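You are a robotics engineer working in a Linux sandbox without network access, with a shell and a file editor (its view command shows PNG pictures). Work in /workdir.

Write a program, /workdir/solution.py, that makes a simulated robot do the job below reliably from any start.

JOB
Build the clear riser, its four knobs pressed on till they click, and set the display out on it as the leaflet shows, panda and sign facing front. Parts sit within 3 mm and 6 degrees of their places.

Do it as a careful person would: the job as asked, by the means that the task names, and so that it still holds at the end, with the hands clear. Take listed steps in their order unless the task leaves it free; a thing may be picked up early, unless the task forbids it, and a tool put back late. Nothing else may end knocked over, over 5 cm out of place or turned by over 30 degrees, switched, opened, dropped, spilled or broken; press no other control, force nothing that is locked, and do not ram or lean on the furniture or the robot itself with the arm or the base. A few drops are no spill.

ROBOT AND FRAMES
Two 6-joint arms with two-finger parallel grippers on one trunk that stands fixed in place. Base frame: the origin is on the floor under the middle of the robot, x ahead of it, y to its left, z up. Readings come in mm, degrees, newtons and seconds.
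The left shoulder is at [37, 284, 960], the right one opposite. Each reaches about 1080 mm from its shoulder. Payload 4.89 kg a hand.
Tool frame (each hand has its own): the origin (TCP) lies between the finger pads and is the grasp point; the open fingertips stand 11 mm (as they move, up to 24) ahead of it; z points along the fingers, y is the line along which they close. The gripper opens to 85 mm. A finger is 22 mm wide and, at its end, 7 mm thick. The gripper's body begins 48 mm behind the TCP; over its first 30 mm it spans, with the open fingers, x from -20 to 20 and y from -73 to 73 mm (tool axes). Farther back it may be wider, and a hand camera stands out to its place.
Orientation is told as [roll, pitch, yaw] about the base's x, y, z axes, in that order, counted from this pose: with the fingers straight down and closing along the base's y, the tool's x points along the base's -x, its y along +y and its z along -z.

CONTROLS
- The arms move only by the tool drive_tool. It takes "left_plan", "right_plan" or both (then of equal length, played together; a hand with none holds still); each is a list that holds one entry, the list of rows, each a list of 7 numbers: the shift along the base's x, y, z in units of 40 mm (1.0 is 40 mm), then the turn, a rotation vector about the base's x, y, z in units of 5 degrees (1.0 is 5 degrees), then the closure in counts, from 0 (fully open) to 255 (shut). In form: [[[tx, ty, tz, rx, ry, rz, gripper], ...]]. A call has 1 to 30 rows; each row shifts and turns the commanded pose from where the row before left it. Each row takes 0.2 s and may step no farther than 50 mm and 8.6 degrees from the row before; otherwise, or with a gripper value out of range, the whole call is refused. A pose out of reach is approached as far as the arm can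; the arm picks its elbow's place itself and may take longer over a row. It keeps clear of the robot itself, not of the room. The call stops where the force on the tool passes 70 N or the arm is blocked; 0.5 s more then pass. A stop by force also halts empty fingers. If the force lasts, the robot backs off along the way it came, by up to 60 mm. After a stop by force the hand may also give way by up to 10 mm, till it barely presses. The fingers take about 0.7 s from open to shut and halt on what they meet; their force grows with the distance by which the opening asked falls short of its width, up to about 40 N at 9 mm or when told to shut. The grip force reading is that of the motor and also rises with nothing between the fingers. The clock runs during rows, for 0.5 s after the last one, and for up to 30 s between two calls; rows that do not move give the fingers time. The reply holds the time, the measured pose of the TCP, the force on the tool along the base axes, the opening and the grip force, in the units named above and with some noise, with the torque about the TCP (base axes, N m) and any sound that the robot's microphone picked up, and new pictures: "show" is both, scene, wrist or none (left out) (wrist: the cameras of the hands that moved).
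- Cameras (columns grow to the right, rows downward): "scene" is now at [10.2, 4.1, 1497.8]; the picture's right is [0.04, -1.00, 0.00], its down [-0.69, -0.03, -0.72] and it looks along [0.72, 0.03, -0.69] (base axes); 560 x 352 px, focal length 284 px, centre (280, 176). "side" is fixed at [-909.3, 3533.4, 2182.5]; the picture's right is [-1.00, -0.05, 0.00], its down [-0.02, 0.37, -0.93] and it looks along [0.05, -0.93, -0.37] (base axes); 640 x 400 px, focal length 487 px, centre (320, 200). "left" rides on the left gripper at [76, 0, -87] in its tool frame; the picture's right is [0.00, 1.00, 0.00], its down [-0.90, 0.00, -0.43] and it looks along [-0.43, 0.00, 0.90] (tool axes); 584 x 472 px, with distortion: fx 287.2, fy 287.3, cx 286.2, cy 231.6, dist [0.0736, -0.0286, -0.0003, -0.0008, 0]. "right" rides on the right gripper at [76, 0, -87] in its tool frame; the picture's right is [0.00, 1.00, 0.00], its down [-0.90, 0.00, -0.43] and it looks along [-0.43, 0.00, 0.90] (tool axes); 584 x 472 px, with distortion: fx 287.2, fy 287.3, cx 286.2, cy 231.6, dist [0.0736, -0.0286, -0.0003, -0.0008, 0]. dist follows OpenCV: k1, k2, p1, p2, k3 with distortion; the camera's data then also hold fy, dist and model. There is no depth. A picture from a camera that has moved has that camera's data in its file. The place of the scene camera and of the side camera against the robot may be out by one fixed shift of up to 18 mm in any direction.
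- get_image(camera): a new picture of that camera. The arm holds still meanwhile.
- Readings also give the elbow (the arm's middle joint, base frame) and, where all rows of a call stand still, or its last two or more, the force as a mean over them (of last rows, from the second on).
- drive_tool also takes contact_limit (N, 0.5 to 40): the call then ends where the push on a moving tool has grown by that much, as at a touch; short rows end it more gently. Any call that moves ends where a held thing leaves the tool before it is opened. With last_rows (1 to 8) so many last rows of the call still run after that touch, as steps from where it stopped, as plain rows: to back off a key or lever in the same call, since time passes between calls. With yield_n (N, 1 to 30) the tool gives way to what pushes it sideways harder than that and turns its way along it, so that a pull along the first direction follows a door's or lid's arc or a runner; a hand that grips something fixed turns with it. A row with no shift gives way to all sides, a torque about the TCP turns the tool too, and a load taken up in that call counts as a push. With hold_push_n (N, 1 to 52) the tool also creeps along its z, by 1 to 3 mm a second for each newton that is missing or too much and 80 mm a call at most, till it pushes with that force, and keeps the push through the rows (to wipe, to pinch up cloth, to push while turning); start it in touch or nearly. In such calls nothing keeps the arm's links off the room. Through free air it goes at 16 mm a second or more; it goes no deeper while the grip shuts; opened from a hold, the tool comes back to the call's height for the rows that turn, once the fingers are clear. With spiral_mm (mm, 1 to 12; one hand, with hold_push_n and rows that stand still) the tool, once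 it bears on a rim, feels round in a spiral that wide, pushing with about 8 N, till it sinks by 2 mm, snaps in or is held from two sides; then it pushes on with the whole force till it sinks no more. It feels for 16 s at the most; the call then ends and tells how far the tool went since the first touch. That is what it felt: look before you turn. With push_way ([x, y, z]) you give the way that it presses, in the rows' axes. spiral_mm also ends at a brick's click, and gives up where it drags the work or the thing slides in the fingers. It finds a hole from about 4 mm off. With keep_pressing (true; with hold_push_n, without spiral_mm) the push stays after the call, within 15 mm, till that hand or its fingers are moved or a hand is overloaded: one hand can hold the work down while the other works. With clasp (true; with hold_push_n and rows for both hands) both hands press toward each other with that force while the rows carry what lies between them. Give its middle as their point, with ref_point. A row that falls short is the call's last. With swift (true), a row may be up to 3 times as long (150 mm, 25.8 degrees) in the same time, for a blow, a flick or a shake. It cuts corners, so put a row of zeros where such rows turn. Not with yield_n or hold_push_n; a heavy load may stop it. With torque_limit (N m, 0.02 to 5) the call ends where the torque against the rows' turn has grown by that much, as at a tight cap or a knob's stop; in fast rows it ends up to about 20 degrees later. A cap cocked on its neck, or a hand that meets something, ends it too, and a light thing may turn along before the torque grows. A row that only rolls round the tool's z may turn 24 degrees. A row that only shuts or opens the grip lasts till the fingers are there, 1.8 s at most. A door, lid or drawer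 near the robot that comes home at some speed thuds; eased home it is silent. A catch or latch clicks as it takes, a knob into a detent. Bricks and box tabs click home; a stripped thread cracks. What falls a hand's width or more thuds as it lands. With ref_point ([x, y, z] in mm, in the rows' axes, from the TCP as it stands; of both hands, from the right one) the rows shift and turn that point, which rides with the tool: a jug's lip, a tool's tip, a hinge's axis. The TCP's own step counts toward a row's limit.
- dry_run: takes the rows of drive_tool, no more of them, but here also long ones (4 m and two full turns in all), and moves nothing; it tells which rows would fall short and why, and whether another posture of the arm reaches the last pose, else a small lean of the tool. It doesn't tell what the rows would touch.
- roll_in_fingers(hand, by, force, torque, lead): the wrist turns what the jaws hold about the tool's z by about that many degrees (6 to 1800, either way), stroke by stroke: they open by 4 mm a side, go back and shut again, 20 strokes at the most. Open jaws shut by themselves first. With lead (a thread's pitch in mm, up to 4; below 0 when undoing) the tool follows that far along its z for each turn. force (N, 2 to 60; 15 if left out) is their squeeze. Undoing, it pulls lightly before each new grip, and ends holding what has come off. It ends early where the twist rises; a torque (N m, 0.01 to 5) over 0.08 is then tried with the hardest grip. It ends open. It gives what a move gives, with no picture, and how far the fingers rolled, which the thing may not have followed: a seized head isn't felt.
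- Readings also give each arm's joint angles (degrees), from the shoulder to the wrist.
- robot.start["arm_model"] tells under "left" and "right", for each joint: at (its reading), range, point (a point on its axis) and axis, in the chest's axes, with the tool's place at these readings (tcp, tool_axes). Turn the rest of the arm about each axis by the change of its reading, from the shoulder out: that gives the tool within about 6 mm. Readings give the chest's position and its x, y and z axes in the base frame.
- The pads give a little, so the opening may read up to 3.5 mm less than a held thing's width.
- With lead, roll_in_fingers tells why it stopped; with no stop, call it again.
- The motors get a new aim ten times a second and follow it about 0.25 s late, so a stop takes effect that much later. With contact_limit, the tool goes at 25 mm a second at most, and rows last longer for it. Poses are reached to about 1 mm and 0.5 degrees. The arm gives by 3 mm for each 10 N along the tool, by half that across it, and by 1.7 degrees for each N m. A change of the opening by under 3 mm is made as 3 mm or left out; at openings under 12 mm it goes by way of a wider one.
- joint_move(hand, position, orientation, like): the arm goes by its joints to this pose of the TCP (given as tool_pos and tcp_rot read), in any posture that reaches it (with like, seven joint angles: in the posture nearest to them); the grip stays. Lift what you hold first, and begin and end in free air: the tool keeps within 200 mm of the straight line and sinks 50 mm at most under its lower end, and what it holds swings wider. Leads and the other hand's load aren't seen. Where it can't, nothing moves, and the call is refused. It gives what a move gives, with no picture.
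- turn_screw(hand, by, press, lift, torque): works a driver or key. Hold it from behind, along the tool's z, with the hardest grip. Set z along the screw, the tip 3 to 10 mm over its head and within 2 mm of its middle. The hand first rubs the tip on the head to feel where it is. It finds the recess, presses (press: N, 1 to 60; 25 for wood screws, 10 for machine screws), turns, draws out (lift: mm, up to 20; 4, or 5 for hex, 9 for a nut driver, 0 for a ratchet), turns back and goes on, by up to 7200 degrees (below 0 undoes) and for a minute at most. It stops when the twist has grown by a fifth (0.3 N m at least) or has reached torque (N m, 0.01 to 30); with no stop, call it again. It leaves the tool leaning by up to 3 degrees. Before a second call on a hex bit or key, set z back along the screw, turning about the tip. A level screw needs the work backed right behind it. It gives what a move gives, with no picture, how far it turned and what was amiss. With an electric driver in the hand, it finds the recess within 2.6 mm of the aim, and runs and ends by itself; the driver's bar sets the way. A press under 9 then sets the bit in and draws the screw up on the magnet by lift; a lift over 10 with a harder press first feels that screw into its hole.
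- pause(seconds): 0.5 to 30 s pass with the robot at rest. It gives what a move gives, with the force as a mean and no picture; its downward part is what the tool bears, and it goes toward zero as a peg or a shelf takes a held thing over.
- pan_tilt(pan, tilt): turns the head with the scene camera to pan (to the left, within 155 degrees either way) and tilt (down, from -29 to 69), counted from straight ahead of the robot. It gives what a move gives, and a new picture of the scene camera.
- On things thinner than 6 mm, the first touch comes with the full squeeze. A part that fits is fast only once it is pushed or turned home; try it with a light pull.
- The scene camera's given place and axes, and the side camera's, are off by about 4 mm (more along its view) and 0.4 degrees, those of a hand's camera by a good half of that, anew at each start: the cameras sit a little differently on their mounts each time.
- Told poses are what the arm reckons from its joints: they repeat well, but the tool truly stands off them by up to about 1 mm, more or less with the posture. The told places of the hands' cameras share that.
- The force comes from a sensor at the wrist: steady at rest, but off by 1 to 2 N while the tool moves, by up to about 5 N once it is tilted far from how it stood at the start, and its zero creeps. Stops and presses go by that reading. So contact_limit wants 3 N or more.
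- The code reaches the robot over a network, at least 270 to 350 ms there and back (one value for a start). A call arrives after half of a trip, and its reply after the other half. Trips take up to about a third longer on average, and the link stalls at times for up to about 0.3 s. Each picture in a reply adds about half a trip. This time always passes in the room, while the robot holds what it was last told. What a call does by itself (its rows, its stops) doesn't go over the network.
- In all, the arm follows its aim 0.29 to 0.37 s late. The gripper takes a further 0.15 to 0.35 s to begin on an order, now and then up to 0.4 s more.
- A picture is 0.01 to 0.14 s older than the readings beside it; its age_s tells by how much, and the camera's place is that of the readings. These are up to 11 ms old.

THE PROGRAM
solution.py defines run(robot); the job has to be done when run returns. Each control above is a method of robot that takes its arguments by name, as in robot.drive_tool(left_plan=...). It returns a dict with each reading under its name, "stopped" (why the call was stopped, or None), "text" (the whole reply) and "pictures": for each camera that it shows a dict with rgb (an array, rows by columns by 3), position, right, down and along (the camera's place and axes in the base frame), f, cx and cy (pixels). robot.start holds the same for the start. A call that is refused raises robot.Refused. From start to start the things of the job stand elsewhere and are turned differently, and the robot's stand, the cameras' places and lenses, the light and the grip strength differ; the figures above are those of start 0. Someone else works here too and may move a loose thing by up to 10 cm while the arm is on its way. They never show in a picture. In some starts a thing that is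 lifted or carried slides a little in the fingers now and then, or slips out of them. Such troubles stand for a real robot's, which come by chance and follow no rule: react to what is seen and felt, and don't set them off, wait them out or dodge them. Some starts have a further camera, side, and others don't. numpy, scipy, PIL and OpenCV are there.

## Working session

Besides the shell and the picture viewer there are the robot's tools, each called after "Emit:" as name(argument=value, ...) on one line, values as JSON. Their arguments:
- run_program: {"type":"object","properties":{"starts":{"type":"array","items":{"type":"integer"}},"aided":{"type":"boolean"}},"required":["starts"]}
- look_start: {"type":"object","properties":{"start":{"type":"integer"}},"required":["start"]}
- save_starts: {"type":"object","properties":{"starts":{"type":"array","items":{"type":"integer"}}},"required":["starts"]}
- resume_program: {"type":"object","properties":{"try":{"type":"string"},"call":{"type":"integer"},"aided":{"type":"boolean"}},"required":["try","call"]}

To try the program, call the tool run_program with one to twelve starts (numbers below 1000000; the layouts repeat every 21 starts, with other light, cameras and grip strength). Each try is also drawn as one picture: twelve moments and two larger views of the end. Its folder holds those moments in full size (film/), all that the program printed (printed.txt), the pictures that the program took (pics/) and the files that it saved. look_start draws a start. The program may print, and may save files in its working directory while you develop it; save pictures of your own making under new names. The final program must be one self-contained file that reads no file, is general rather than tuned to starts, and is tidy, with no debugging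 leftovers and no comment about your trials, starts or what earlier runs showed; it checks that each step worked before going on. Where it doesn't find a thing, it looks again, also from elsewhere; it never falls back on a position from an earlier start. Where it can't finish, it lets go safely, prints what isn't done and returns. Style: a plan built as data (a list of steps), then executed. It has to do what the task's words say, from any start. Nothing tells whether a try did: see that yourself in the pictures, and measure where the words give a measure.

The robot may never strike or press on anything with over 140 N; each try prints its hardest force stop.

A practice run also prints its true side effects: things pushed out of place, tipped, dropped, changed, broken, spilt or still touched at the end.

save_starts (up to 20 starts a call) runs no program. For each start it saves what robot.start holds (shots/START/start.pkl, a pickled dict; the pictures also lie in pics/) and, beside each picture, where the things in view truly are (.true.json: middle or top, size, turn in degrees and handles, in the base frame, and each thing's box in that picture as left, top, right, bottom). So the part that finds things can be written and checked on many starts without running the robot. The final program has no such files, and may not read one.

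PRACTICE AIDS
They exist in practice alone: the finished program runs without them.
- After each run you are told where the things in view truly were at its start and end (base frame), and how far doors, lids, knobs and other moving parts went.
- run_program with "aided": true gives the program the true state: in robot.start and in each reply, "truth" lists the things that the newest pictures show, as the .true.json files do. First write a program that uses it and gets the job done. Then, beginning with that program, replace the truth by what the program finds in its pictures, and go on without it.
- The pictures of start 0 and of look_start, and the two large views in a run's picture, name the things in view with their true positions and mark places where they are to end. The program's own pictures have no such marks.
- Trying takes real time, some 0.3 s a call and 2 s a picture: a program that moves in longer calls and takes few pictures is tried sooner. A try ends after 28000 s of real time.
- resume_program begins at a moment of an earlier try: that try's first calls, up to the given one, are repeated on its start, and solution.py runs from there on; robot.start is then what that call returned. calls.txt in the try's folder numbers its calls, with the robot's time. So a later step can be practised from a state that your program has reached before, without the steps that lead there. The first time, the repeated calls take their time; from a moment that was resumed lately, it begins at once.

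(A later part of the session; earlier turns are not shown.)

```bash
cd /workdir && cat src/d_space.py src/e_hands.py
```

```text
# ------------------------------------------------------------------------ reach and free space

DOWN = frame(rotation=np.diag([-1.0, 1, -1]))


def tool_pose(position, angles):
    return frame(position, Rotation.from_euler("xyz", angles, degrees=True).as_matrix()) @ DOWN


def posture(side, tools):
    """For poses of the left (1) or right (-1) tool: the reach that the arm has to spare,
    the roll of its last joint, and the level direction in which it points."""
    mirror = np.array([1, side, 1])
    x, z = tools[..., :3, 0] * mirror, tools[..., :3, 2] * mirror
    wrist = place_of(tools) * mirror - 242 * z - (60, 420, 960)
    pan = np.arctan2(wrist[..., 1], wrist[..., 0]) + np.arcsin(134 / length(wrist[..., :2]))
    ahead = np.stack([np.cos(pan), np.sin(pan), 0 * pan], -1)
    link = np.cross(z, np.cross(Z, ahead))
    link /= length(link)[..., None]
    spare = 817 - np.sqrt(length(wrist - 100 * link) ** 2 - 134 ** 2)
    roll = np.degrees(np.arctan2(-(x * np.cross(link, z)).sum(-1), -(x * link).sum(-1)))
    return spare, roll, ahead * mirror


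def within_reach(side, tools):
    """The poses, drawn toward the shoulder where the arm would not get there."""
    for _ in range(2):
        spare, _, ahead = posture(side, tools)
        tools = frame(ahead * np.minimum(spare - 4, 0)[..., None]) @ tools
    return tools


def blend(side, start, goal):
    """Closely spaced tool poses from start to goal that turn the way the wrist can."""
    ends = []
    for pose in (start, goal):
        angles = Rotation.from_matrix((pose @ DOWN)[:3, :3]).as_euler("xyz", degrees=True)
        ahead = posture(side, pose)[2]
        pan = np.degrees(np.arctan2(ahead[1], ahead[0]))
        ends.append(np.r_[place_of(pose), angles[:2], pan + wrap(angles[2] - pan)])
    change = ends[1] - ends[0]
    rows = int(np.ceil(max(length(change[:3]) / 24, length(change[3:]) / 7, 1)))
    values = np.linspace(*ends, 4 * rows + 1)
    return tool_pose(values[:, :3], values[:, 3:])


def skin(parts, spacing, margin=0):
    """Points all over the parts; a fourth column holds the margin to be kept around each."""
    dense = np.vstack([part.points for part in parts] + [part.surface(3000)[0] for part in parts])
    points = dense[np.unique((dense / spacing).round(), axis=0, return_index=True)[1]]
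    return np.c_[points, np.full(len(points), margin)]


@cache
def gripper_skin(opening):
    fingers = finger_parts(opening)
    return np.vstack([skin(fingers[:2], 6), skin(fingers[2:] + [PALM], 13, 2),
                      skin(WRIST[::2], 22, 6), skin(WRIST[1:2], 45, 12)])


@cache
def thing_skin(shape):
    return skin(shape.parts, np.clip(shape.radius / 5, 6, 16))


class Relief:
    """The height of the things over each millimetre of the table, widened by even margins."""
    CORNER, SIZE = np.array([450, -800]), np.array([850, 1700])

    def __init__(self, things):
        heights = np.full(self.SIZE, TABLE, np.float32)
        for part in [part.moved(thing.pose) for thing in things for part in thing.shape.parts
                     if part.role not in ("print", "line")]:
            corners = self.cells(part.points)
            low, high = corners.min(0), corners.max(0) + 1
            inside = np.zeros(high - low, np.uint8)
            cv2.fillConvexPoly(inside, cv2.convexHull(corners - low)[..., ::-1].copy(), 1)
            cells = np.argwhere(inside) + low
            roofs = part.planes[part.planes[:, 2] > 0.1]
            top = (-((cells + self.CORNER) @ roofs[:, :2].T + roofs[:, 3]) / roofs[:, 2]).min(-1)
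            top = top.clip(max=part.points[:, 2].max())
            heights[tuple(cells.T)] = np.maximum(heights[tuple(cells.T)], top)
        widened = [heights]
        for _ in range(14):
            crossed = cv2.dilate(widened[-1], cv2.getStructuringElement(cv2.MORPH_CROSS, (3, 3)))
            widened.append(cv2.dilate(crossed, np.ones((3, 3), np.uint8)))
        self.heights = np.stack(widened)

    def cells(self, points):
        return np.clip(points[..., :2] - self.CORNER + 0.5, 0, self.SIZE - 1).astype(np.int32)

    def overlap(self, poses, body, margin):
        """How far a body in each of these poses would have to rise to clear everything."""
        world = apply(poses.astype(np.float32), body[:, :3].astype(np.float32))
        cells, widths = self.cells(world), (body[:, 3].astype(int) + margin) // 2
        return (self.heights[widths, cells[..., 0], cells[..., 1]] - world[..., 2]).max(-1)

    def crowding(self, poses, body):
        """A cost for the poses that grows as the room around the body shrinks."""
        cost, free = np.full(len(poses), np.inf), np.arange(len(poses))
        for margin, price in ((0, 9), (2, 2), (4, 0.7), (6, 0.25), (10, 0)):
            free = free[self.overlap(poses[free], body, margin) < -0.4]
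            cost[free] = price
        return cost

    def route(self, side, start, goal, body, gap):
        """Poses that lead straight up from start and then, `gap` above all things, over goal."""
        poses = blend(side, start, goal)
        poses[:, 2, 3] = min(start[2, 3], goal[2, 3])
        for _ in range(2):
            rise = self.overlap(poses, body, 14) + gap
            rise[-1] = max(rise[-1], goal[2, 3] - poses[-1, 2, 3])
            rise[0] = max(rise[0], start[2, 3] - poses[0, 2, 3])
            apart = abs(np.subtract.outer(*[np.arange(len(poses))] * 2))
            heights = (poses[:, 2, 3] + rise.clip(min=0) - 8 * (apart - 4).clip(min=0)).max(1)
            poses[:, 2, 3] = heights
            poses = within_reach(side, poses)
        return [poses[0], *poses[::4]]


# -------------------------------------------------------------------------------------- grasps

@dataclass(frozen=True)
class Handle:
    """Two opposite faces of a thing that the fingers can pinch."""
    width: float
    depths: tuple           # heights for the fingers' lowest corner, the best first
    azimuths: tuple = (0,)  # at 0 the fingers close along the thing's y
    at: tuple = (0, 0)
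    shifts: tuple = (0,)    # along the faces
    squeeze: float = 12     # by how much the opening asked falls short of the width
    gap: float = 7          # by how much the fingers open to let go
    lean: float = 55        # the most that the tool may lean along the faces
    turns: int = 15         # the thing is put down turned by a multiple of this
    cost: float = 0
    rest: str = "upright"   # how the thing rests in the frame that all this is given in


HANDLES = {
    "plinth": [Handle(36.5, (8.5,), (90, 270), (-20, -60), lean=15),
               Handle(36.5, (8.5,), (90, 270), (-90, -60), lean=15, cost=1),
               Handle(15, (21.5,), (0, 180), SLOT, (0, -25, 25), cost=8)],
    "deck": [Handle(4, (DECK_TOP + 1.2,), (0, 180), (0, 55.5), lean=10)],
    "post": [Handle(15, (46, 58, 70))],
    "sign": [Handle(4, (18, 30), (0, 180))],
    "knob": [Handle(19.8, (2, 4), squeeze=3)],
    "dish": [Handle(55.6, (1.5, 5), (90,), shifts=(0, -15, 15), squeeze=4),
             Handle(3, (DISH_FLOOR + 2,), (90, 270), (26, 0), (0, -15, 15), gap=5, lean=15, cost=6)],
    "panda": [Handle(38, (24, 34), (0, 180), (0, 1.5)), Handle(41, (24, 34), (90, 270), cost=1)],
    "truffle": [Handle(21.4, (4.5, 1.5), squeeze=2.5, gap=3.5, turns=180)],
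    **{f"{colour} tin": [Handle(36.4, (17, 26, 36))] for colour in SOCKETS},
    **{f"{colour} tub": [Handle(46, (40, 48, 60), (0,), shifts=(0, -16, 16), squeeze=6),
                         Handle(57.6, (40, 48, 60), (90,), shifts=(0, -11, 11), squeeze=6)]
       for colour in ("green", "red")},
}
KNOB_TOP = Handle(0, (18,))


@cache
def handles(kind, rest):
    """The usual handles of an upright thing; else those across its middle, as it lies."""
    if rest == "upright":
        return HANDLES[kind]
    body = apply(SHAPES[kind].resting(rest), skin(SHAPES[kind].parts, 0.3)[:, :3])
    widths = {(90, 270): np.ptp(body[abs(body[:, 1]) < 11, 0]),
              (0, 180): np.ptp(body[abs(body[:, 0]) < 11, 1])}
    return [Handle(width, (1.2, 8, 20), azimuths, shifts=(0, -2, 2), rest=rest,
                   squeeze=HANDLES[kind][0].squeeze + 1)
            for azimuths, width in widths.items() if width < OPEN - 4]


@cache
def grasps(shape, handle):
    """Tool poses in the thing's frame, one row for each turn after which the thing looks the
    same again, and a cost for each column."""
    leans = np.arange(-handle.lean, handle.lean + 1, 5)
    azimuth, depth, shift, lean, centred = grid(handle.azimuths, handle.depths, handle.shifts,
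                                                leans, (0, 1))
    corner = -11 * np.clip(lean / 35, -1, 1) * (1 - centred)
    height = depth + (11 - abs(corner)) * abs(np.sin(np.radians(lean)))
    poses = (inverse(shape.resting(handle.rest)) @ level(*handle.at, height, azimuth)
             @ level(shift, 0, 0) @ about(Y, lean) @ DOWN
             @ level(-corner, 0, -fingertip(handle.width)))
    rank = (depth[:, None] == handle.depths).argmax(1)
    cost = handle.cost + 1.5 * rank + 2 * (shift != 0) + 3 * centred
    keep = (centred == 0) | (abs(lean) >= 35)
    knuckles = apply(poses, skin(finger_parts(handle.width + 1)[2:] + [PALM], 5)[:, :3])
    for solid in shape.solids:
        keep[keep] = ~solid.contains(knuckles[keep]).any(-1)
    return about(Z, np.arange(0, 360, shape.repeat))[:, None] @ poses[keep], cost[keep]


def effort(side, tools, relief, opening):
    """A cost for working at each of the tool poses, infinite where the arm cannot."""
    spare, roll, _ = posture(side, raised(tools, 20))
    lean = tilt_of(tools @ DOWN)
    cost = (lean / 22) ** 2 + (roll / 125) ** 4 + ((25 - spare).clip(min=0) / 10) ** 2
    cost += 1.5 * (-tools[..., 2, 0]).clip(min=0)
    possible = (spare > 3) & (abs(roll) < 163) & (lean < 58) & (abs(tools[..., 2, 1]) < 0.2)
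    cost[possible] += relief.crowding(tools[possible], gripper_skin(round(opening)))
    return np.where(possible, cost, np.inf), roll


@dataclass
class Move:
    """A way to take a thing and to bring it to a goal."""
    cost: float
    side: int
    handle: Handle
    opening: float
    grasp: np.ndarray       # the tool's pose in the thing's frame
    spin: np.ndarray        # which of the goal's equal turns the thing ends in


def choose_move(thing, goal, before, after, choices):
    """The cheapest move, given the relief when it is taken and when it is let go; or None."""
    moves = []
    for side, handle in product((1, -1), choices):
        poses, cost = grasps(thing.shape, handle)
        leave, last_roll = effort(side, goal @ poses, after, min(handle.width + handle.gap, OPEN))
        leave[np.arange(0, 360, thing.shape.repeat) % handle.turns > 0] = np.inf
        if np.isinf(leave).all():
            continue
        useful = np.isfinite(leave).any(0)
        poses, cost, leave, last_roll = (a[..., useful, :, :] if a.ndim > 2 else a[..., useful]
                                         for a in (poses, cost, leave, last_roll))
        for gap, price in ((15, 0), (handle.gap, 3)):
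            opening = min(handle.width + gap, OPEN)
            take, first_roll = effort(side, thing.pose @ poses, before, opening)
            total = take[:, None] + leave + abs(first_roll[:, None] - last_roll) / 150 + cost
            first, last, column = np.unravel_index(total.argmin(), total.shape)
            moves.append(Move(total.min() + price, side, handle, opening, poses[first, column],
                              poses[last, column] @ inverse(poses[first, column])))
            if total.min() < 6:
                break
    return min((move for move in moves if np.isfinite(move.cost)), key=lambda move: move.cost,
               default=None)

# --------------------------------------------------------------------------------------- hands

class Hand:
    """One arm with its gripper and its camera."""

    def __init__(self, robot, name, side):
        self.robot, self.name, self.side = robot, name, side
        self.lens, self.asked, self.clicked = Lens(), OPEN, False
        self.held, self.grasp, self.handle, self.tries = None, None, None, 0
        self.note(robot.start)

    def note(self, reply):
        self.tool = tool_pose(reply[f"{self.name}_tool_pos"], reply[f"{self.name}_tcp_rot"])
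        self.opening = reply[f"{self.name}_grip_width"]
        self.force = np.array(reply[f"{self.name}_contact_force"])
        self.clicked |= "snap" in reply["text"] or "click" in reply["text"]
        if self.held:
            self.held.pose = self.tool @ inverse(self.grasp)

    def play(self, rows, **options):
        """Play rows of six numbers; returns why the robot stopped short, or None."""
        counts = int(np.clip(round((OPEN - self.asked) / 0.335), 0, 255))
        for first in range(0, len(rows), 30):
            plan = [[[*map(float, row), counts] for row in rows[first:first + 30]]]
            reply = self.robot.drive_tool(**{f"{self.name}_plan": plan}, **options)
            self.note(reply)
            empty = self.opening < self.asked + 1.3 or "left the tool" in (reply["stopped"] or "")
            if self.held and empty:
                thing, self.held = self.held, None
                thing.lost = True
                raise Setback(f"the {thing.kind} slipped out of the fingers")
            if reply["stopped"]:
                return reply["stopped"]
        return None

    def rows(self, poses, strides):
        """The rows that lead through the poses, each leg in strides of at most so many mm."""
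        rows, last = [], self.tool
        for pose, stride in zip(poses, np.broadcast_to(strides, len(poses))):
            shift = place_of(pose) - place_of(last)
            turn = Rotation.from_matrix(pose[:3, :3] @ last[:3, :3].T).as_rotvec(degrees=True)
            count = int(np.ceil(max(length(shift) / stride, length(turn) / min(8, stride), 1)))
            rows += [np.r_[shift / 40, turn / 5] / count] * count
            last = pose
        return rows

    def go(self, poses, stride=30):
        """Move through free air."""
        stopped = self.play(self.rows(poses, stride) + [np.zeros(6)])
        if stopped:
            raise Setback(f"the {self.name} arm was stopped: {stopped}")

    def lower(self, goal, gently=0, limit=4):
        """Go down to the goal, the last `gently` mm slowly, or till the tool meets something.
        Returns how far above the goal it then stands."""
        height = self.tool[2, 3] - goal[2, 3]
        self.go([within_reach(self.side, raised(goal, height))])
        legs = [raised(goal, min(height, gently)), raised(goal, -2 if self.held else 0)]
        self.play(self.rows(legs, (5, 1.5)), contact_limit=limit)
        return self.tool[2, 3] - goal[2, 3]

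    def rise(self, height):
        self.go([raised(self.tool, height)])

    def press(self, force, seconds=1.0, **options):
        """Push straight down with this force, then ease off. Returns the force that was reached."""
        self.play([np.zeros(6)] * round(seconds / 0.2), hold_push_n=force, push_way=[0, 0, -1],
                  **options)
        reached = self.force[2]
        for _ in range(3):
            if self.force[2] > 5:
                self.rise(0.25 * (self.force[2] - 2))
        return reached

    def move_fingers(self, opening):
        self.asked = float(np.clip(opening, 0, OPEN))
        self.play([np.zeros(6)] * 4)

    def look(self):
        picture = self.robot.get_image(camera=self.name)["pictures"][self.name]
        return View(picture, self.lens, self.tool, self.opening)


def vantage(point, distance, angles):
    """The tool pose at these angles from which the hand's camera looks at the point."""
    return tool_pose(point, angles) @ frame(np.array([0.43, 0, -0.9]) * distance - (76, 0, -87))
```

```bash
cd /workdir && cat src/f_scene.py
```

```text
# ----------------------------------------------------------------------------- what stands where

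INVENTORY = ["plinth", "rack", "leaflet", "deck", "red tub", "green tub", "yellow tin",
             "orange tin", "blue tin", "sign in holder", "panda", "dish",
             *["truffle"] * 3, *["knob"] * 4]
PORTABLE = set(HANDLES) - {"plinth", "deck"}
FLOORS = {"plinth": PLINTH_TOP, "deck": DECK_TOP, "dish": DISH_FLOOR}


def rests_of(thing):
    return thing.shape.rests if thing.kind in PORTABLE else ["upright"]


class Scene:
    """What is known of the table and the things on it."""

    def __init__(self):
        self.sides, self.things = None, []

    def all(self, kind):
        return [thing for thing in self.things if thing.kind == kind]

    def one(self, kind):
        return self.all(kind)[0]

    def riders(self, base):
        """The thing itself and, after it, everything that stands on it."""
        return [base] + [thing for thing in self.things
                         if thing is not base and thing.rides_on(base)]

    def without(self, *things):
        return [thing for thing in self.things if thing not in things and not thing.lost]

    def inland(self, points):
        """How far the points lie inside the table's edges."""
        return -(points[..., :2] @ self.sides[:, :2].T + self.sides[:, 2]).max(-1)

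    def sharpen(self, thing, views, reaches=(5, 3, 2, 2)):
        """Refine the pose of a resting thing by its edges, and by those of the parts set in it."""
        group = [rider for rider in self.riders(thing) if rider is thing or rider.rim]
        turn = 10 if thing.shows_yaw and not (thing.measured and len(views) == 1) else 0
        return refine(group, views, self.without(*group), [4, 4, 0, 0, 0, turn], reaches)

    def confirm(self, thing, views):
        """Whether the views show the thing about where it should be; if so, update its pose."""
        matcher = Matcher(thing.shape, views, self.without(thing), thing.rest)
        expected, fits = thing.pose, []
        starts = [expected]
        if not thing.measured:
            spot = matcher.climb(expected @ inverse(matcher.rest), 3, 4 * thing.shows_yaw)
            starts.append(spot @ matcher.rest)
        for thing.pose in starts:
            fits.append((*self.sharpen(thing, views), thing.pose))
        count, share, pose = max(fits, key=lambda fit: fit[0])
        likeness = matcher.likeness(pose @ inverse(matcher.rest))
        there = count >= 10 and (share > 0.5 or share > 0.3 and (likeness > 0.4 or count > 100))
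        thing.pose = pose if there else expected
        return there

    def ground(self, thing, step):
        """A grid of the spots on which the thing could lie, and what is under each."""
        spots = table_grid(step)
        under = np.full(spots.shape[:2], None)
        for base in self.without(*self.riders(thing)):
            if base.kind in FLOORS and base.shape.radius > thing.shape.radius:
                top = base.pose[2, 3] + FLOORS[base.kind]
                local = apply(inverse(base.pose), spots)
                over = (abs(local[..., :2]) < base.shape.points.max(0)[:2]).all(-1)
                over &= spots[..., 2] < top
                spots[over, 2], under[over] = top, base
        return spots, under

    def matches(self, thing, views, rests, near, within, skip=()):
        """For each way of resting, the seat that suits the thing's colours best: within a
        distance of a point, but not around the points to skip. The likeliest comes first."""
        step = 5 if thing.kind == "deck" else float(np.clip(thing.shape.radius / 5, 4, 16))
        spots, under = self.ground(thing, step)
        allowed = (self.inland(spots) > 0) & (length(spots[..., :2] - near[:2]) < within)
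        for point in skip:
            allowed &= length(spots[..., :2] - point[:2]) > 15
        found = []
        for rest in rests:
            matcher = Matcher(thing.shape, views, self.without(*self.riders(thing)), rest)
            spot = matcher.search(spots, allowed, step)
            if spot is None or self.inland(place_of(spot)) < 0 or matcher.likeness(spot, 0.1) < 0.42:
                continue
            base, pose = under.flat[length(spots - place_of(spot)).argmin()], spot @ matcher.rest
            found.append((matcher.likeness(spot), Seat(base, inverse(base.pose) @ pose if base else pose)))
        return [seat for _, seat in sorted(found, key=lambda entry: -entry[0])]

    def discover(self, thing, views, rests=("upright",), near=Z, within=np.inf, skip=()):
        """Search the views for the thing; tells whether it was found."""
        seats = self.matches(thing, views, rests, near, within, skip)
        if seats:
            seats[0].receive(thing)
            self.sharpen(thing, views)
        return bool(seats)

    def identify(self, thing, views):
        """Settle how a thing rests: of all the ways that its colours allow, it is the one whose
        outlines meet the most edges in close views. Tells whether they meet enough."""
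        fits = []
        for seat in self.matches(thing, views, rests_of(thing), thing.centre,
                                 thing.shape.radius + 10):
            seat.receive(thing)
            pose, centre = thing.pose, thing.centre
            for yaw in range(0, 360, 30) if thing.shows_yaw and thing.rest != "upright" else [0]:
                thing.pose = nudged(frame(), [0, 0, 0, 0, 0, yaw], centre) @ pose
                self.sharpen(thing, views, (8, 5, 3))
                fit = Seat(seat.base, thing.local)
                counts, shares = np.transpose([self.recount(thing, view) for view in views])
                fits.append((counts @ shares, counts @ shares / max(counts.sum(), 1), fit))
        self.fits = fits
        if not fits:
            return False
        _, share, seat = max(fits, key=lambda fit: fit[0])
        seat.receive(thing)
        return share > 0.5

    def recount(self, thing, view):
        """How many outline points of the thing meet edges, and what share, after a small shift."""
        pose, group = thing.pose, self.riders(thing)
        result = refine(group, [view], self.without(*group), [1.5, 1.5, 0, 0, 0, 0], (4, 2))
        thing.pose = pose
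        return result

    def free_spots(self, thing, near, reserved=()):
        """Well spread spots on the table with room for the thing, the nearest first."""
        relief = Relief(self.without(thing) + list(reserved))
        room = cv2.distanceTransform((relief.heights[0] <= TABLE).astype(np.uint8), cv2.DIST_L2, 3)
        spots = table_grid(10).reshape(-1, 3)
        room = room[tuple(relief.cells(spots).T)] - length(thing.shape.points[:, :2]).max()
        tools = frame(spots + 70 * Z) @ DOWN
        reached = np.maximum(posture(1, tools)[0], posture(-1, tools)[0]) > 15
        cost = length(spots[:, :2] - near[:2]) - 4 * room.clip(max=60)
        cost[(room < 22) | (self.inland(spots) < 55) | ~reached] = np.inf
        while np.isfinite(cost).any():
            spot = spots[cost.argmin()]
            yield spot
            cost[length(spots - spot) < 70] = np.inf

    def in_the_way(self, thing, paths, margin):
        """For each path of a sliding thing, which of the other things it comes too near."""
        others = self.without(*self.riders(thing))
        limit = thing.shape.points.max(0)[:2] + margin
        hits = []
        for other in others:
            points = apply(other.pose, thing_skin(other.shape)[:, :3])
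            points = points[points[:, 2] < TABLE + 70] * (1, 1, 0)
            edge = trace(points[ConvexHull(points[:, :2]).vertices], 12)
            hits.append((abs(apply(inverse(paths), edge)[..., :2]) < limit).all(-1).any((-1, -2)))
        return others, np.transpose(hits)
```

```bash
cd /workdir && cat src/g_job.py
```

```text
# ------------------------------------------------------------------------------------- the job

OVERVIEW = {1: [(620, 480, 0), (830, 420, -8), (700, 150, -3)],
            -1: [(720, -450, -3), (830, -200, -8), (620, -80, 0)]}
CALIBRATION = [(260, -70, 0), (185, -70, 8), (185, 20, -8), (260, 70, 0), (185, 110, 0),
               (200, 140, -12)]
HIGH = TABLE + 170                              # the fingers pass over any loose thing from here
SHALLOW = ["knob", "truffle", "dish", "deck"]   # these cannot hang much lower in the fingers


class Failure(Exception):
    """The job cannot go on."""


class Job:
    """The robot's skills, and what it knows."""

    def __init__(self, robot):
        self.hands = {1: Hand(robot, "left", 1), -1: Hand(robot, "right", -1)}
        self.scene, self.first_views = Scene(), []
        self.placed, self.clicked = {}, set()

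    # ---- moving about

    def travel(self, hand, goal, gap=25):
        """Bring the hand, with what it holds, over the goal and clear of everything."""
        body = np.vstack([gripper_skin(round(opening)) for opening in (hand.opening, hand.asked)])
        if hand.held:
            load = thing_skin(hand.held.shape)
            body = np.vstack([body, np.c_[apply(inverse(hand.grasp), load[:, :3]), load[:, 3]]])
        carried = self.scene.riders(hand.held) if hand.held else []
        relief = Relief([thing for thing in self.scene.things if thing not in carried])
        path = relief.route(hand.side, hand.tool, goal, body, gap)
        hand.go(path[:2] + path[3::2] + path[-1:], 20 if hand.held else 49)

    def park(self, hand):
        rest = tool_pose((540, 520 * hand.side, 1060), (0, 0, 0))
        if length(place_of(hand.tool) - place_of(rest)) > 10:
            self.travel(hand, rest)

    def use(self, side):
        """The hand of this side, once the other one is out of its way."""
        self.park(self.hands[-side])
        return self.hands[side]

    def view_from(self, hand, pose):
        self.travel(hand, pose)
        return hand.look()

    def overview(self, side):
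        hand = self.use(side)
        return [self.view_from(hand, tool_pose((x, y, 1080), (0, pitch, 0)))
                for x, y, pitch in OVERVIEW[side]]

    def look_around(self, point, distance, pitch, yaws):
        """Views of a point from several sides."""
        hand = self.use(1 if point[1] > 0 else -1)
        if not hand.held:
            hand.asked = OPEN
        return [self.view_from(hand, vantage(point, distance, (0, pitch, yaw))) for yaw in yaws]

    # ---- finding things

    def survey(self):
        views = self.first_views = []
        for side, hand in self.hands.items():
            views += self.overview(side)
            hand.lens.grey = balance(views[-3:])
        self.scene.sides = ConvexHull(table_outline(views)).equations
        self.scene.things = [Thing(kind, frame(), lost=True) for kind in INVENTORY]
        for thing in self.scene.things:
            thing.lost = not self.scene.discover(thing, views)

    def list_parts(self):
        """Add the posts, which stand in their rack, and the sign, which stands in its holder."""
        rack, holder = self.scene.one("rack"), self.scene.one("sign in holder")
        front = 0 if holder.pose[0, 1] > 0 else 180
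        self.scene.things += [Thing("sign", holder.pose @ level(0, 0, 6, front), holder, 12)]
        self.scene.things += [Thing("post", rack.pose @ level(x, y, 5), rack, 13)
                              for x, y in RACK_HOLES]

    def lookouts(self, last):
        """Ever more views in which to search, each with how far from the last place to do so."""
        if self.scene.inland(last) > -50:
            yield self.look_around(last, 330, -5, (-60, 0, 60)), 220
        yield self.overview(1) + self.overview(-1), np.inf
        for y, x in product((-420, -140, 140, 420), (700, 950)):
            yield self.look_around(np.array([x, y, TABLE]), 330, -10, (-100, 100)), np.inf

    def search(self, thing):
        """Look for a lost thing: in the holes that it may sit in, around where it was,
        and then all over the table."""
        last, mistaken = thing.centre * (1, 1, 0) + TABLE * Z, []
        for hand in self.hands.values():
            if hand.tool[2, 3] < HIGH:
                self.travel(hand, raised(hand.tool, HIGH - hand.tool[2, 3]))
        for seat in thing.seats:
            if seat.rim and length(place_of(seat.pose)[:2] - last[:2]) < 100:
                seat.receive(thing)
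                if self.sits(thing, self.look_around(thing.centre, 230, -15, (-50, 50))):
                    return
        for views, within in self.lookouts(last):
            for _ in range(3):
                if not self.scene.discover(thing, views, rests_of(thing), last, within, mistaken):
                    break
                mistaken.append(thing.centre)
                if self.examine(thing):
                    return
        raise Failure(f"the {thing.kind} is nowhere to be seen")

    def examine(self, thing):
        """Whether close views from all round show the thing; they tell how it rests."""
        thing.lost = False
        distance = min(130 + 2 * thing.shape.radius, 330)
        views = self.look_around(thing.centre, distance, -18, (-120, -40, 40, 120))
        thing.lost = not self.scene.identify(thing, views)
        return not thing.lost

    def sits(self, thing, views):
        """Whether the views show the thing on the seat that it was given."""
        if thing.on:
            self.see(thing.on, *views)
        seat = thing.pose
        thing.lost = not self.scene.confirm(thing, views)
        if thing.rim and thing.kind != "deck":
            thing.pose = seat
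        return not thing.lost

    def see(self, thing, *views):
        """Update the pose of a thing that should be in the views."""
        if not self.scene.confirm(thing, views):
            thing.lost = True
            raise Setback(f"the {thing.kind} is not where it was")

    def measure(self, thing, hand):
        """Look at both ends of the plinth or of the deck."""
        ends = apply(thing.pose, [(-110, 20, 20), (110, 20, 20)])
        views = [self.view_from(hand, vantage(end, 270, (0, -5, 0))) for end in ends]
        self.see(thing, *views)
        thing.measured = True
        return views

    def calibrate(self):
        deck, views = self.scene.one("deck"), []
        for side in (-1, 1):
            hand = self.use(side)
            target = deck.centre * (1, 1, 0) + TABLE * Z + 30 * side * Y
            views += [self.view_from(hand, vantage(target, distance, (0, pitch, -side * yaw)))
                      for distance, yaw, pitch in CALIBRATION]
        self.scene.sharpen(deck, views, (12, 8, 5))
        if calibrate(deck, views, self.scene.without(deck)) > 0.5:
            for hand in self.hands.values():
                hand.lens.error = np.zeros(7)
            deck.lost = True
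            raise Setback("the pictures of the deck disagree")
        for view in self.first_views:
            view.correct()
        for thing in self.scene.without(deck):
            if thing.on is None:
                self.scene.confirm(thing, self.first_views)

    # ---- taking, carrying and setting down

    def plan(self, thing, goal):
        group = self.scene.riders(thing)
        others = self.scene.without(*group)
        before = Relief(others if thing.kind == "plinth" else others + group)
        return choose_move(thing, goal, before, Relief(others), handles(thing.kind, thing.rest))

    def take(self, thing, move):
        hand = self.use(move.side)
        hand.asked, planned = move.opening, thing.pose
        seen = thing.on if thing.on and thing.on.kind in ("rack", "sign in holder") else thing
        self.see(seen, self.view_from(hand, planned @ move.grasp))
        if length(place_of(thing.pose) - place_of(planned)) > 12 \
                or angle_between(thing.pose, planned) > 12:
            raise Setback(f"the {thing.kind} has moved")
        grip = thing.pose @ move.grasp
        if hand.lower(grip, limit=6) > 2.5:
            seen.lost = True
            raise Setback(f"the fingers met something above the {thing.kind}")
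        hand.move_fingers(move.handle.width - move.handle.squeeze)
        if abs(hand.opening - move.handle.width) > min(move.handle.squeeze - 1.3, 3.5):
            hand.move_fingers(move.opening)
            self.travel(hand, hand.tool)
            seen.lost = True
            raise Setback(f"the fingers did not close on the {thing.kind} as they should")
        miss = inverse(grip) @ hand.tool
        hand.grasp = move.grasp @ frame(place_of(miss) * (1, 0, 1))
        hand.held, hand.handle, hand.tries = thing, move.handle, 0
        if seen.kind == "sign in holder":
            seen.kind = "holder"
        thing.seats = [Seat(thing.on, thing.local, thing.rim)]
        thing.attach(None)
        thing.rim, thing.measured = 0, False
        return hand

    def release(self, hand):
        hand.held = None
        hand.move_fingers(hand.opening + hand.handle.gap)
        self.travel(hand, hand.tool)

    def insert(self, hand, goal, rim):
        """Lower the held thing into its hole or onto its peg."""
        def home():
            return hand.tool[2, 3] - (goal @ hand.grasp)[2, 3] < 3

        def sink():
            hand.lower(goal @ hand.grasp, rim + 8)
            if not home():
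                hand.press(8)
            return home()

        if sink():
            return
        # It has missed, or it has slid down in the fingers: a touch beside the seat tells which.
        hand.rise(rim + 6)
        beside = frame(6 * hand.tool[:3, 1] + rim * Z) @ goal
        slid = max(hand.lower(beside @ hand.grasp, 45), 0)
        hand.grasp = raised(hand.grasp, slid)
        hand.rise(6)
        if not sink():
            hand.press(10, spiral_mm=5)
        if not home():
            raise Setback(f"the {hand.held.kind} does not go down into its place")

    def set_down(self, hand, seat):
        """Bring the held thing to the seat, let go of it there and look at it."""
        thing = hand.held
        self.travel(hand, seat.pose @ hand.grasp, 16 if thing.kind in SHALLOW else 38)
        if thing.kind == "deck":
            refine([thing], [hand.look()], [], [2, 2, 8, 3, 3, 2], (14, 8, 4, 2))
            hand.grasp = inverse(thing.pose) @ hand.tool
        elif seat.base:
            self.see(seat.base, hand.look())
        hand.clicked = False
        if seat.rim:
            self.insert(hand, seat.pose, seat.rim)
        else:
            hand.lower(seat.pose @ hand.grasp, 10)
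        if hand.clicked:
            self.clicked.add(thing)
        seat.receive(thing)
        self.release(hand)
        if not self.check(hand, thing):
            raise Setback(f"the {thing.kind} is not where it was put")

    def check(self, hand, thing):
        """Whether a thing that the hand has just let go of is where it should be."""
        if thing.on is None:
            return self.examine(thing)
        if thing.kind != "sign":
            return self.sits(thing, [hand.look()])
        view = self.view_from(hand, vantage(thing.centre, 190, (0, -20, yaw_of(thing.pose) + 90)))
        if self.sits(thing, [view]) and not lettered(thing, view):
            thing.pose = thing.pose @ about(Z, 180)
        return not thing.lost

    def deliver(self, hand):
        """Set the held thing down: on its goal or, after two tries, back where it came from;
        failing that too, on whatever is under it."""
        thing, choice = hand.held, hand.tries // 2
        hand.tries += 1
        if choice < len(thing.seats):
            self.set_down(hand, thing.seats[choice])
            return
        height = apply(thing.pose, thing.shape.points)[:, 2].min() - TABLE
        hand.lower(raised(hand.tool, -height))
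        self.release(hand)
        thing.lost = True

    def carry(self, thing, move, seat):
        hand = self.take(thing, move)
        thing.seats.insert(0, Seat(seat.base, seat.place @ move.spin, seat.rim))
        self.deliver(hand)

    def transfer(self, thing, seat):
        """Move the thing to the seat if that can be done at once, else to a spot on the way.
        A thing that has fallen over is first stood up, if it can stand."""
        fallen = thing.rest != "upright" and "upright" in thing.shape.rests
        move = None if fallen else self.plan(thing, seat.pose)
        if move is None:
            move, seat = self.relay(thing, None if fallen else seat.pose)
        elif thing.kind == "deck":
            self.measure(seat.base, self.use(move.side))
        self.carry(thing, move, seat)

    def relay(self, thing, goal=None, reserved=()):
        """A move to a free spot on the table, and that spot. The thing ends upright if it can,
        and within reach of the goal if one is set."""
        near = thing.centre if goal is None else place_of(goal)
        spots = list(islice(self.scene.free_spots(thing, near, reserved), 10))
        rests = sorted((rest for rest in thing.shape.rests if rest != "upside down"),
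                       key=lambda rest: rest == thing.rest != "upright")
        for rest, spot, yaw in product(rests[:1] if thing.rest == "upright" else rests,
                                       spots, (-90, 0, 90, 180)):
            seat = Seat(None, level(*spot, yaw) @ thing.shape.resting(rest))
            move = self.plan(thing, seat.pose)
            waiting = Thing(thing.kind, seat.pose)
            seat.receive(waiting)
            if move and (goal is None or self.plan(waiting, goal)):
                return move, seat
        raise Failure(f"there is no way to take the {thing.kind}")

    # ---- making room

    def slide(self, thing, goals, costs):
        """Drag the thing over the table to the cheapest goal, or clear one thing from its way."""
        share = np.linspace(0, 1, 25)
        index, bulge_x, bulge_y = grid(range(len(goals)), (0, -40, 40), (0, -50, 50, -100, 100))
        places = np.linspace(place_of(thing.pose), place_of(goals[index]), 25, axis=1)
        places += np.c_[bulge_x, bulge_y, 0 * index][:, None] * np.sin(np.pi * share)[:, None]
        yaws = yaw_of(thing.pose) + np.outer(wrap(yaw_of(goals[index]) - yaw_of(thing.pose)), share)
        paths = frame(places) @ about(Z, yaws)
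        others, blocked = self.scene.in_the_way(thing, paths[:, 2:], 7)
        movable = np.array([other.kind in PORTABLE and other.on is None for other in others])
        cost = costs[index] + np.hypot(bulge_x, bulge_y) / 60 + blocked @ np.where(movable, 3, 100)
        cost += 0.7 * self.scene.in_the_way(thing, paths[:, -1:], 25)[1].sum(1)
        best = cost.argmin()
        path, blockers = paths[best], list(compress(others, blocked[best] & movable))
        if (blocked[best] & ~movable).any():
            raise Failure(f"there is no room to slide the {thing.kind}")
        if blockers:
            swept = [Thing(thing.kind, pose) for pose in path[::3]]
            self.carry(blockers[0], *self.relay(blockers[0], reserved=swept))
            return
        move = self.plan(thing, path[-1])
        if move is None:
            raise Failure(f"there is no way to take the {thing.kind}")
        hand = self.take(thing, move)
        thing.seats = []
        drift = place_of(thing.pose) - place_of(path[0])
        hand.go(frame(np.outer(1 - share, drift))[1:] @ path[1:] @ hand.grasp, 12)
        self.release(hand)
        thing.pose = level(*thing.pose[:2, 3], TABLE, yaw_of(thing.pose))
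        self.see(thing, self.view_from(hand, raised(hand.tool, 70)))

    # ---- the steps; those that return False have done a part of their work and are called again

    def park_deck(self):
        deck = self.scene.one("deck")
        yaw = -90 if deck.pose[0, 1] > 0 else 90
        spare = self.scene.inland(place_of(deck.pose) * X) - (30 if yaw < 0 else 42)
        if abs(spare) < 6 and abs(yaw_of(deck.pose) - yaw) < 2.5:
            return True
        sideways = np.arange(-60, 61, 20)
        self.slide(deck, level(deck.pose[0, 3] - spare, deck.pose[1, 3] + sideways, TABLE, yaw),
                   abs(sideways) / 40)
        return False

    def draw_plinth(self):
        plinth, deck = self.scene.one("plinth"), self.scene.one("deck")
        x = deck.pose[0, 3] + (182 if deck.pose[0, 1] > 0 else 165)
        ys = np.arange(-60, 141, 10)
        self.slide(plinth, level(x, ys, TABLE, -90), ((ys - 55) / 55) ** 2)
        return abs(plinth.pose[0, 3] - x) < 10 and abs(yaw_of(plinth.pose) + 90) < 5

    def gauge(self, kind):
        self.measure(self.scene.one(kind), self.use(1))

    def put(self, kind, base, place, rim):
        seat = Seat(self.scene.one(base), level(*place), rim)
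        taken = [thing for key, thing in self.placed.items() if key != (kind, place)]
        thing = min((thing for thing in self.scene.all(kind) if thing not in taken),
                    key=lambda thing: length(thing.centre - place_of(seat.pose)))
        if not seat.holds(thing):
            self.transfer(thing, seat)
            return False
        self.placed[kind, place] = thing
        return True

    def press_knob(self, place):
        knob = self.placed["knob", place]
        if knob in self.clicked:
            return
        relief = Relief(self.scene.without(knob))
        move = choose_move(knob, knob.pose, relief, relief, [KNOB_TOP])
        if move is None:
            raise Failure("there is no way to reach the knob")
        hand = self.use(move.side)
        hand.asked, hand.clicked = 0, False
        self.see(knob.on, self.view_from(hand, knob.pose @ move.grasp))
        if abs(hand.lower(raised(knob.pose @ move.grasp, -6), 14) - 6) > 4:
            raise Setback("the fingertips do not bear on the knob")
        for force in (20, 35, 50):
            reached = hand.press(force, 2)
            if hand.clicked:
                break
        self.travel(hand, hand.tool)
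        if not hand.clicked and reached < 46:
            raise Setback("the knob has not clicked")

    def look_over(self, steps):
        """Look at everything on the deck again, and go through these steps once more."""
        deck = self.scene.one("deck")
        views = self.measure(deck, self.use(1 if self.hands[1].tool[1, 3] < 400 else -1))
        for thing in self.scene.riders(deck)[1:]:
            self.see(thing, *views)
        return all(step.action(self, *step.details) for step in steps)

    def finish(self):
        for hand in self.hands.values():
            self.park(hand)

    # ---- keeping at it

    def recover(self):
        """Find again what is lost, and set down what is still held."""
        for thing in self.scene.things:
            if thing.lost:
                self.search(thing)
        for hand in self.hands.values():
            if hand.held:
                self.deliver(hand)

    def attempt(self, step):
        for _ in range(20):
            try:
                self.recover()
                if step.action(self, *step.details) in (None, True):
                    return
            except Setback as setback:
                print(f"{step.title}: {setback}; trying again")
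        raise Failure("too many attempts")

    def give_up(self):
        """Put back what is held and move the hands clear."""
        for hand in self.hands.values():
            hand.tries = max(hand.tries, 2)
            while hand.held and hand.tries < 8:
                with suppress(Setback):
                    self.deliver(hand)
        with suppress(Setback):
            self.finish()


@dataclass(frozen=True)
class Step:
    title: str
    action: object
    details: tuple = ()


def put(title, kind, base, at, height, rim=0):
    return Step(title, Job.put, (kind, base, (*at, height), rim))


POST_FOOT = 7
LOOSE_KNOB = POST_FOOT + SHOULDER + DECK_TOP + 1.4
DISPLAY = [
    *[put(f"set the {kind} on its mark", kind, "deck", MARKS[kind], DECK_TOP)
      for kind in ("green tub", "red tub", "dish", "panda")],
    *[put(f"lay truffle {n} in the dish", "truffle", "dish", (0, y), DISH_FLOOR)
      for n, y in enumerate((29, 0, -29), 1)],
]
PLAN = [
    Step("find the parts", Job.survey),
    Step("count the posts and the sign", Job.list_parts),
    Step("calibrate the hand cameras", Job.calibrate),
    Step("slide the deck to the table's edge", Job.park_deck),
    Step("draw the plinth within reach", Job.draw_plinth),
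    Step("measure the plinth", Job.gauge, ("plinth",)),
    *[put(f"stand post {n} in the plinth", "post", "plinth", at, POST_FOOT, rim=13)
      for n, at in enumerate(POST_HOLES, 1)],
    put("stand the sign in its slot", "sign", "plinth", SLOT, PLINTH_TOP, rim=12),
    *[put(f"set the {colour} tin in its socket", f"{colour} tin", "plinth", at, 6, rim=14)
      for colour, at in SOCKETS.items()],
    put("lay the deck on the posts", "deck", "plinth", (0, 35.5), POST_FOOT + SHOULDER, rim=15),
    *[put(f"set knob {n} on its post", "knob", "plinth", at, LOOSE_KNOB, rim=8.5)
      for n, at in enumerate(POST_HOLES, 1)],
    *[Step(f"press knob {n} till it clicks", Job.press_knob, ((*at, LOOSE_KNOB),))
      for n, at in enumerate(POST_HOLES, 1)],
    Step("measure the deck", Job.gauge, ("deck",)),
    *DISPLAY,
    Step("look the display over", Job.look_over, (DISPLAY,)),
    Step("move the hands clear", Job.finish),
]


def run(robot):
    job = Job(robot)
    for index, step in enumerate(PLAN):
        try:
            job.attempt(step)
        except Failure as failure:
            job.give_up()
            print(f"Stopped: {failure}. Not done:", "; ".join(step.title for step in PLAN[index:]))
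            return
    print("The riser is built and the display is set out.")
```

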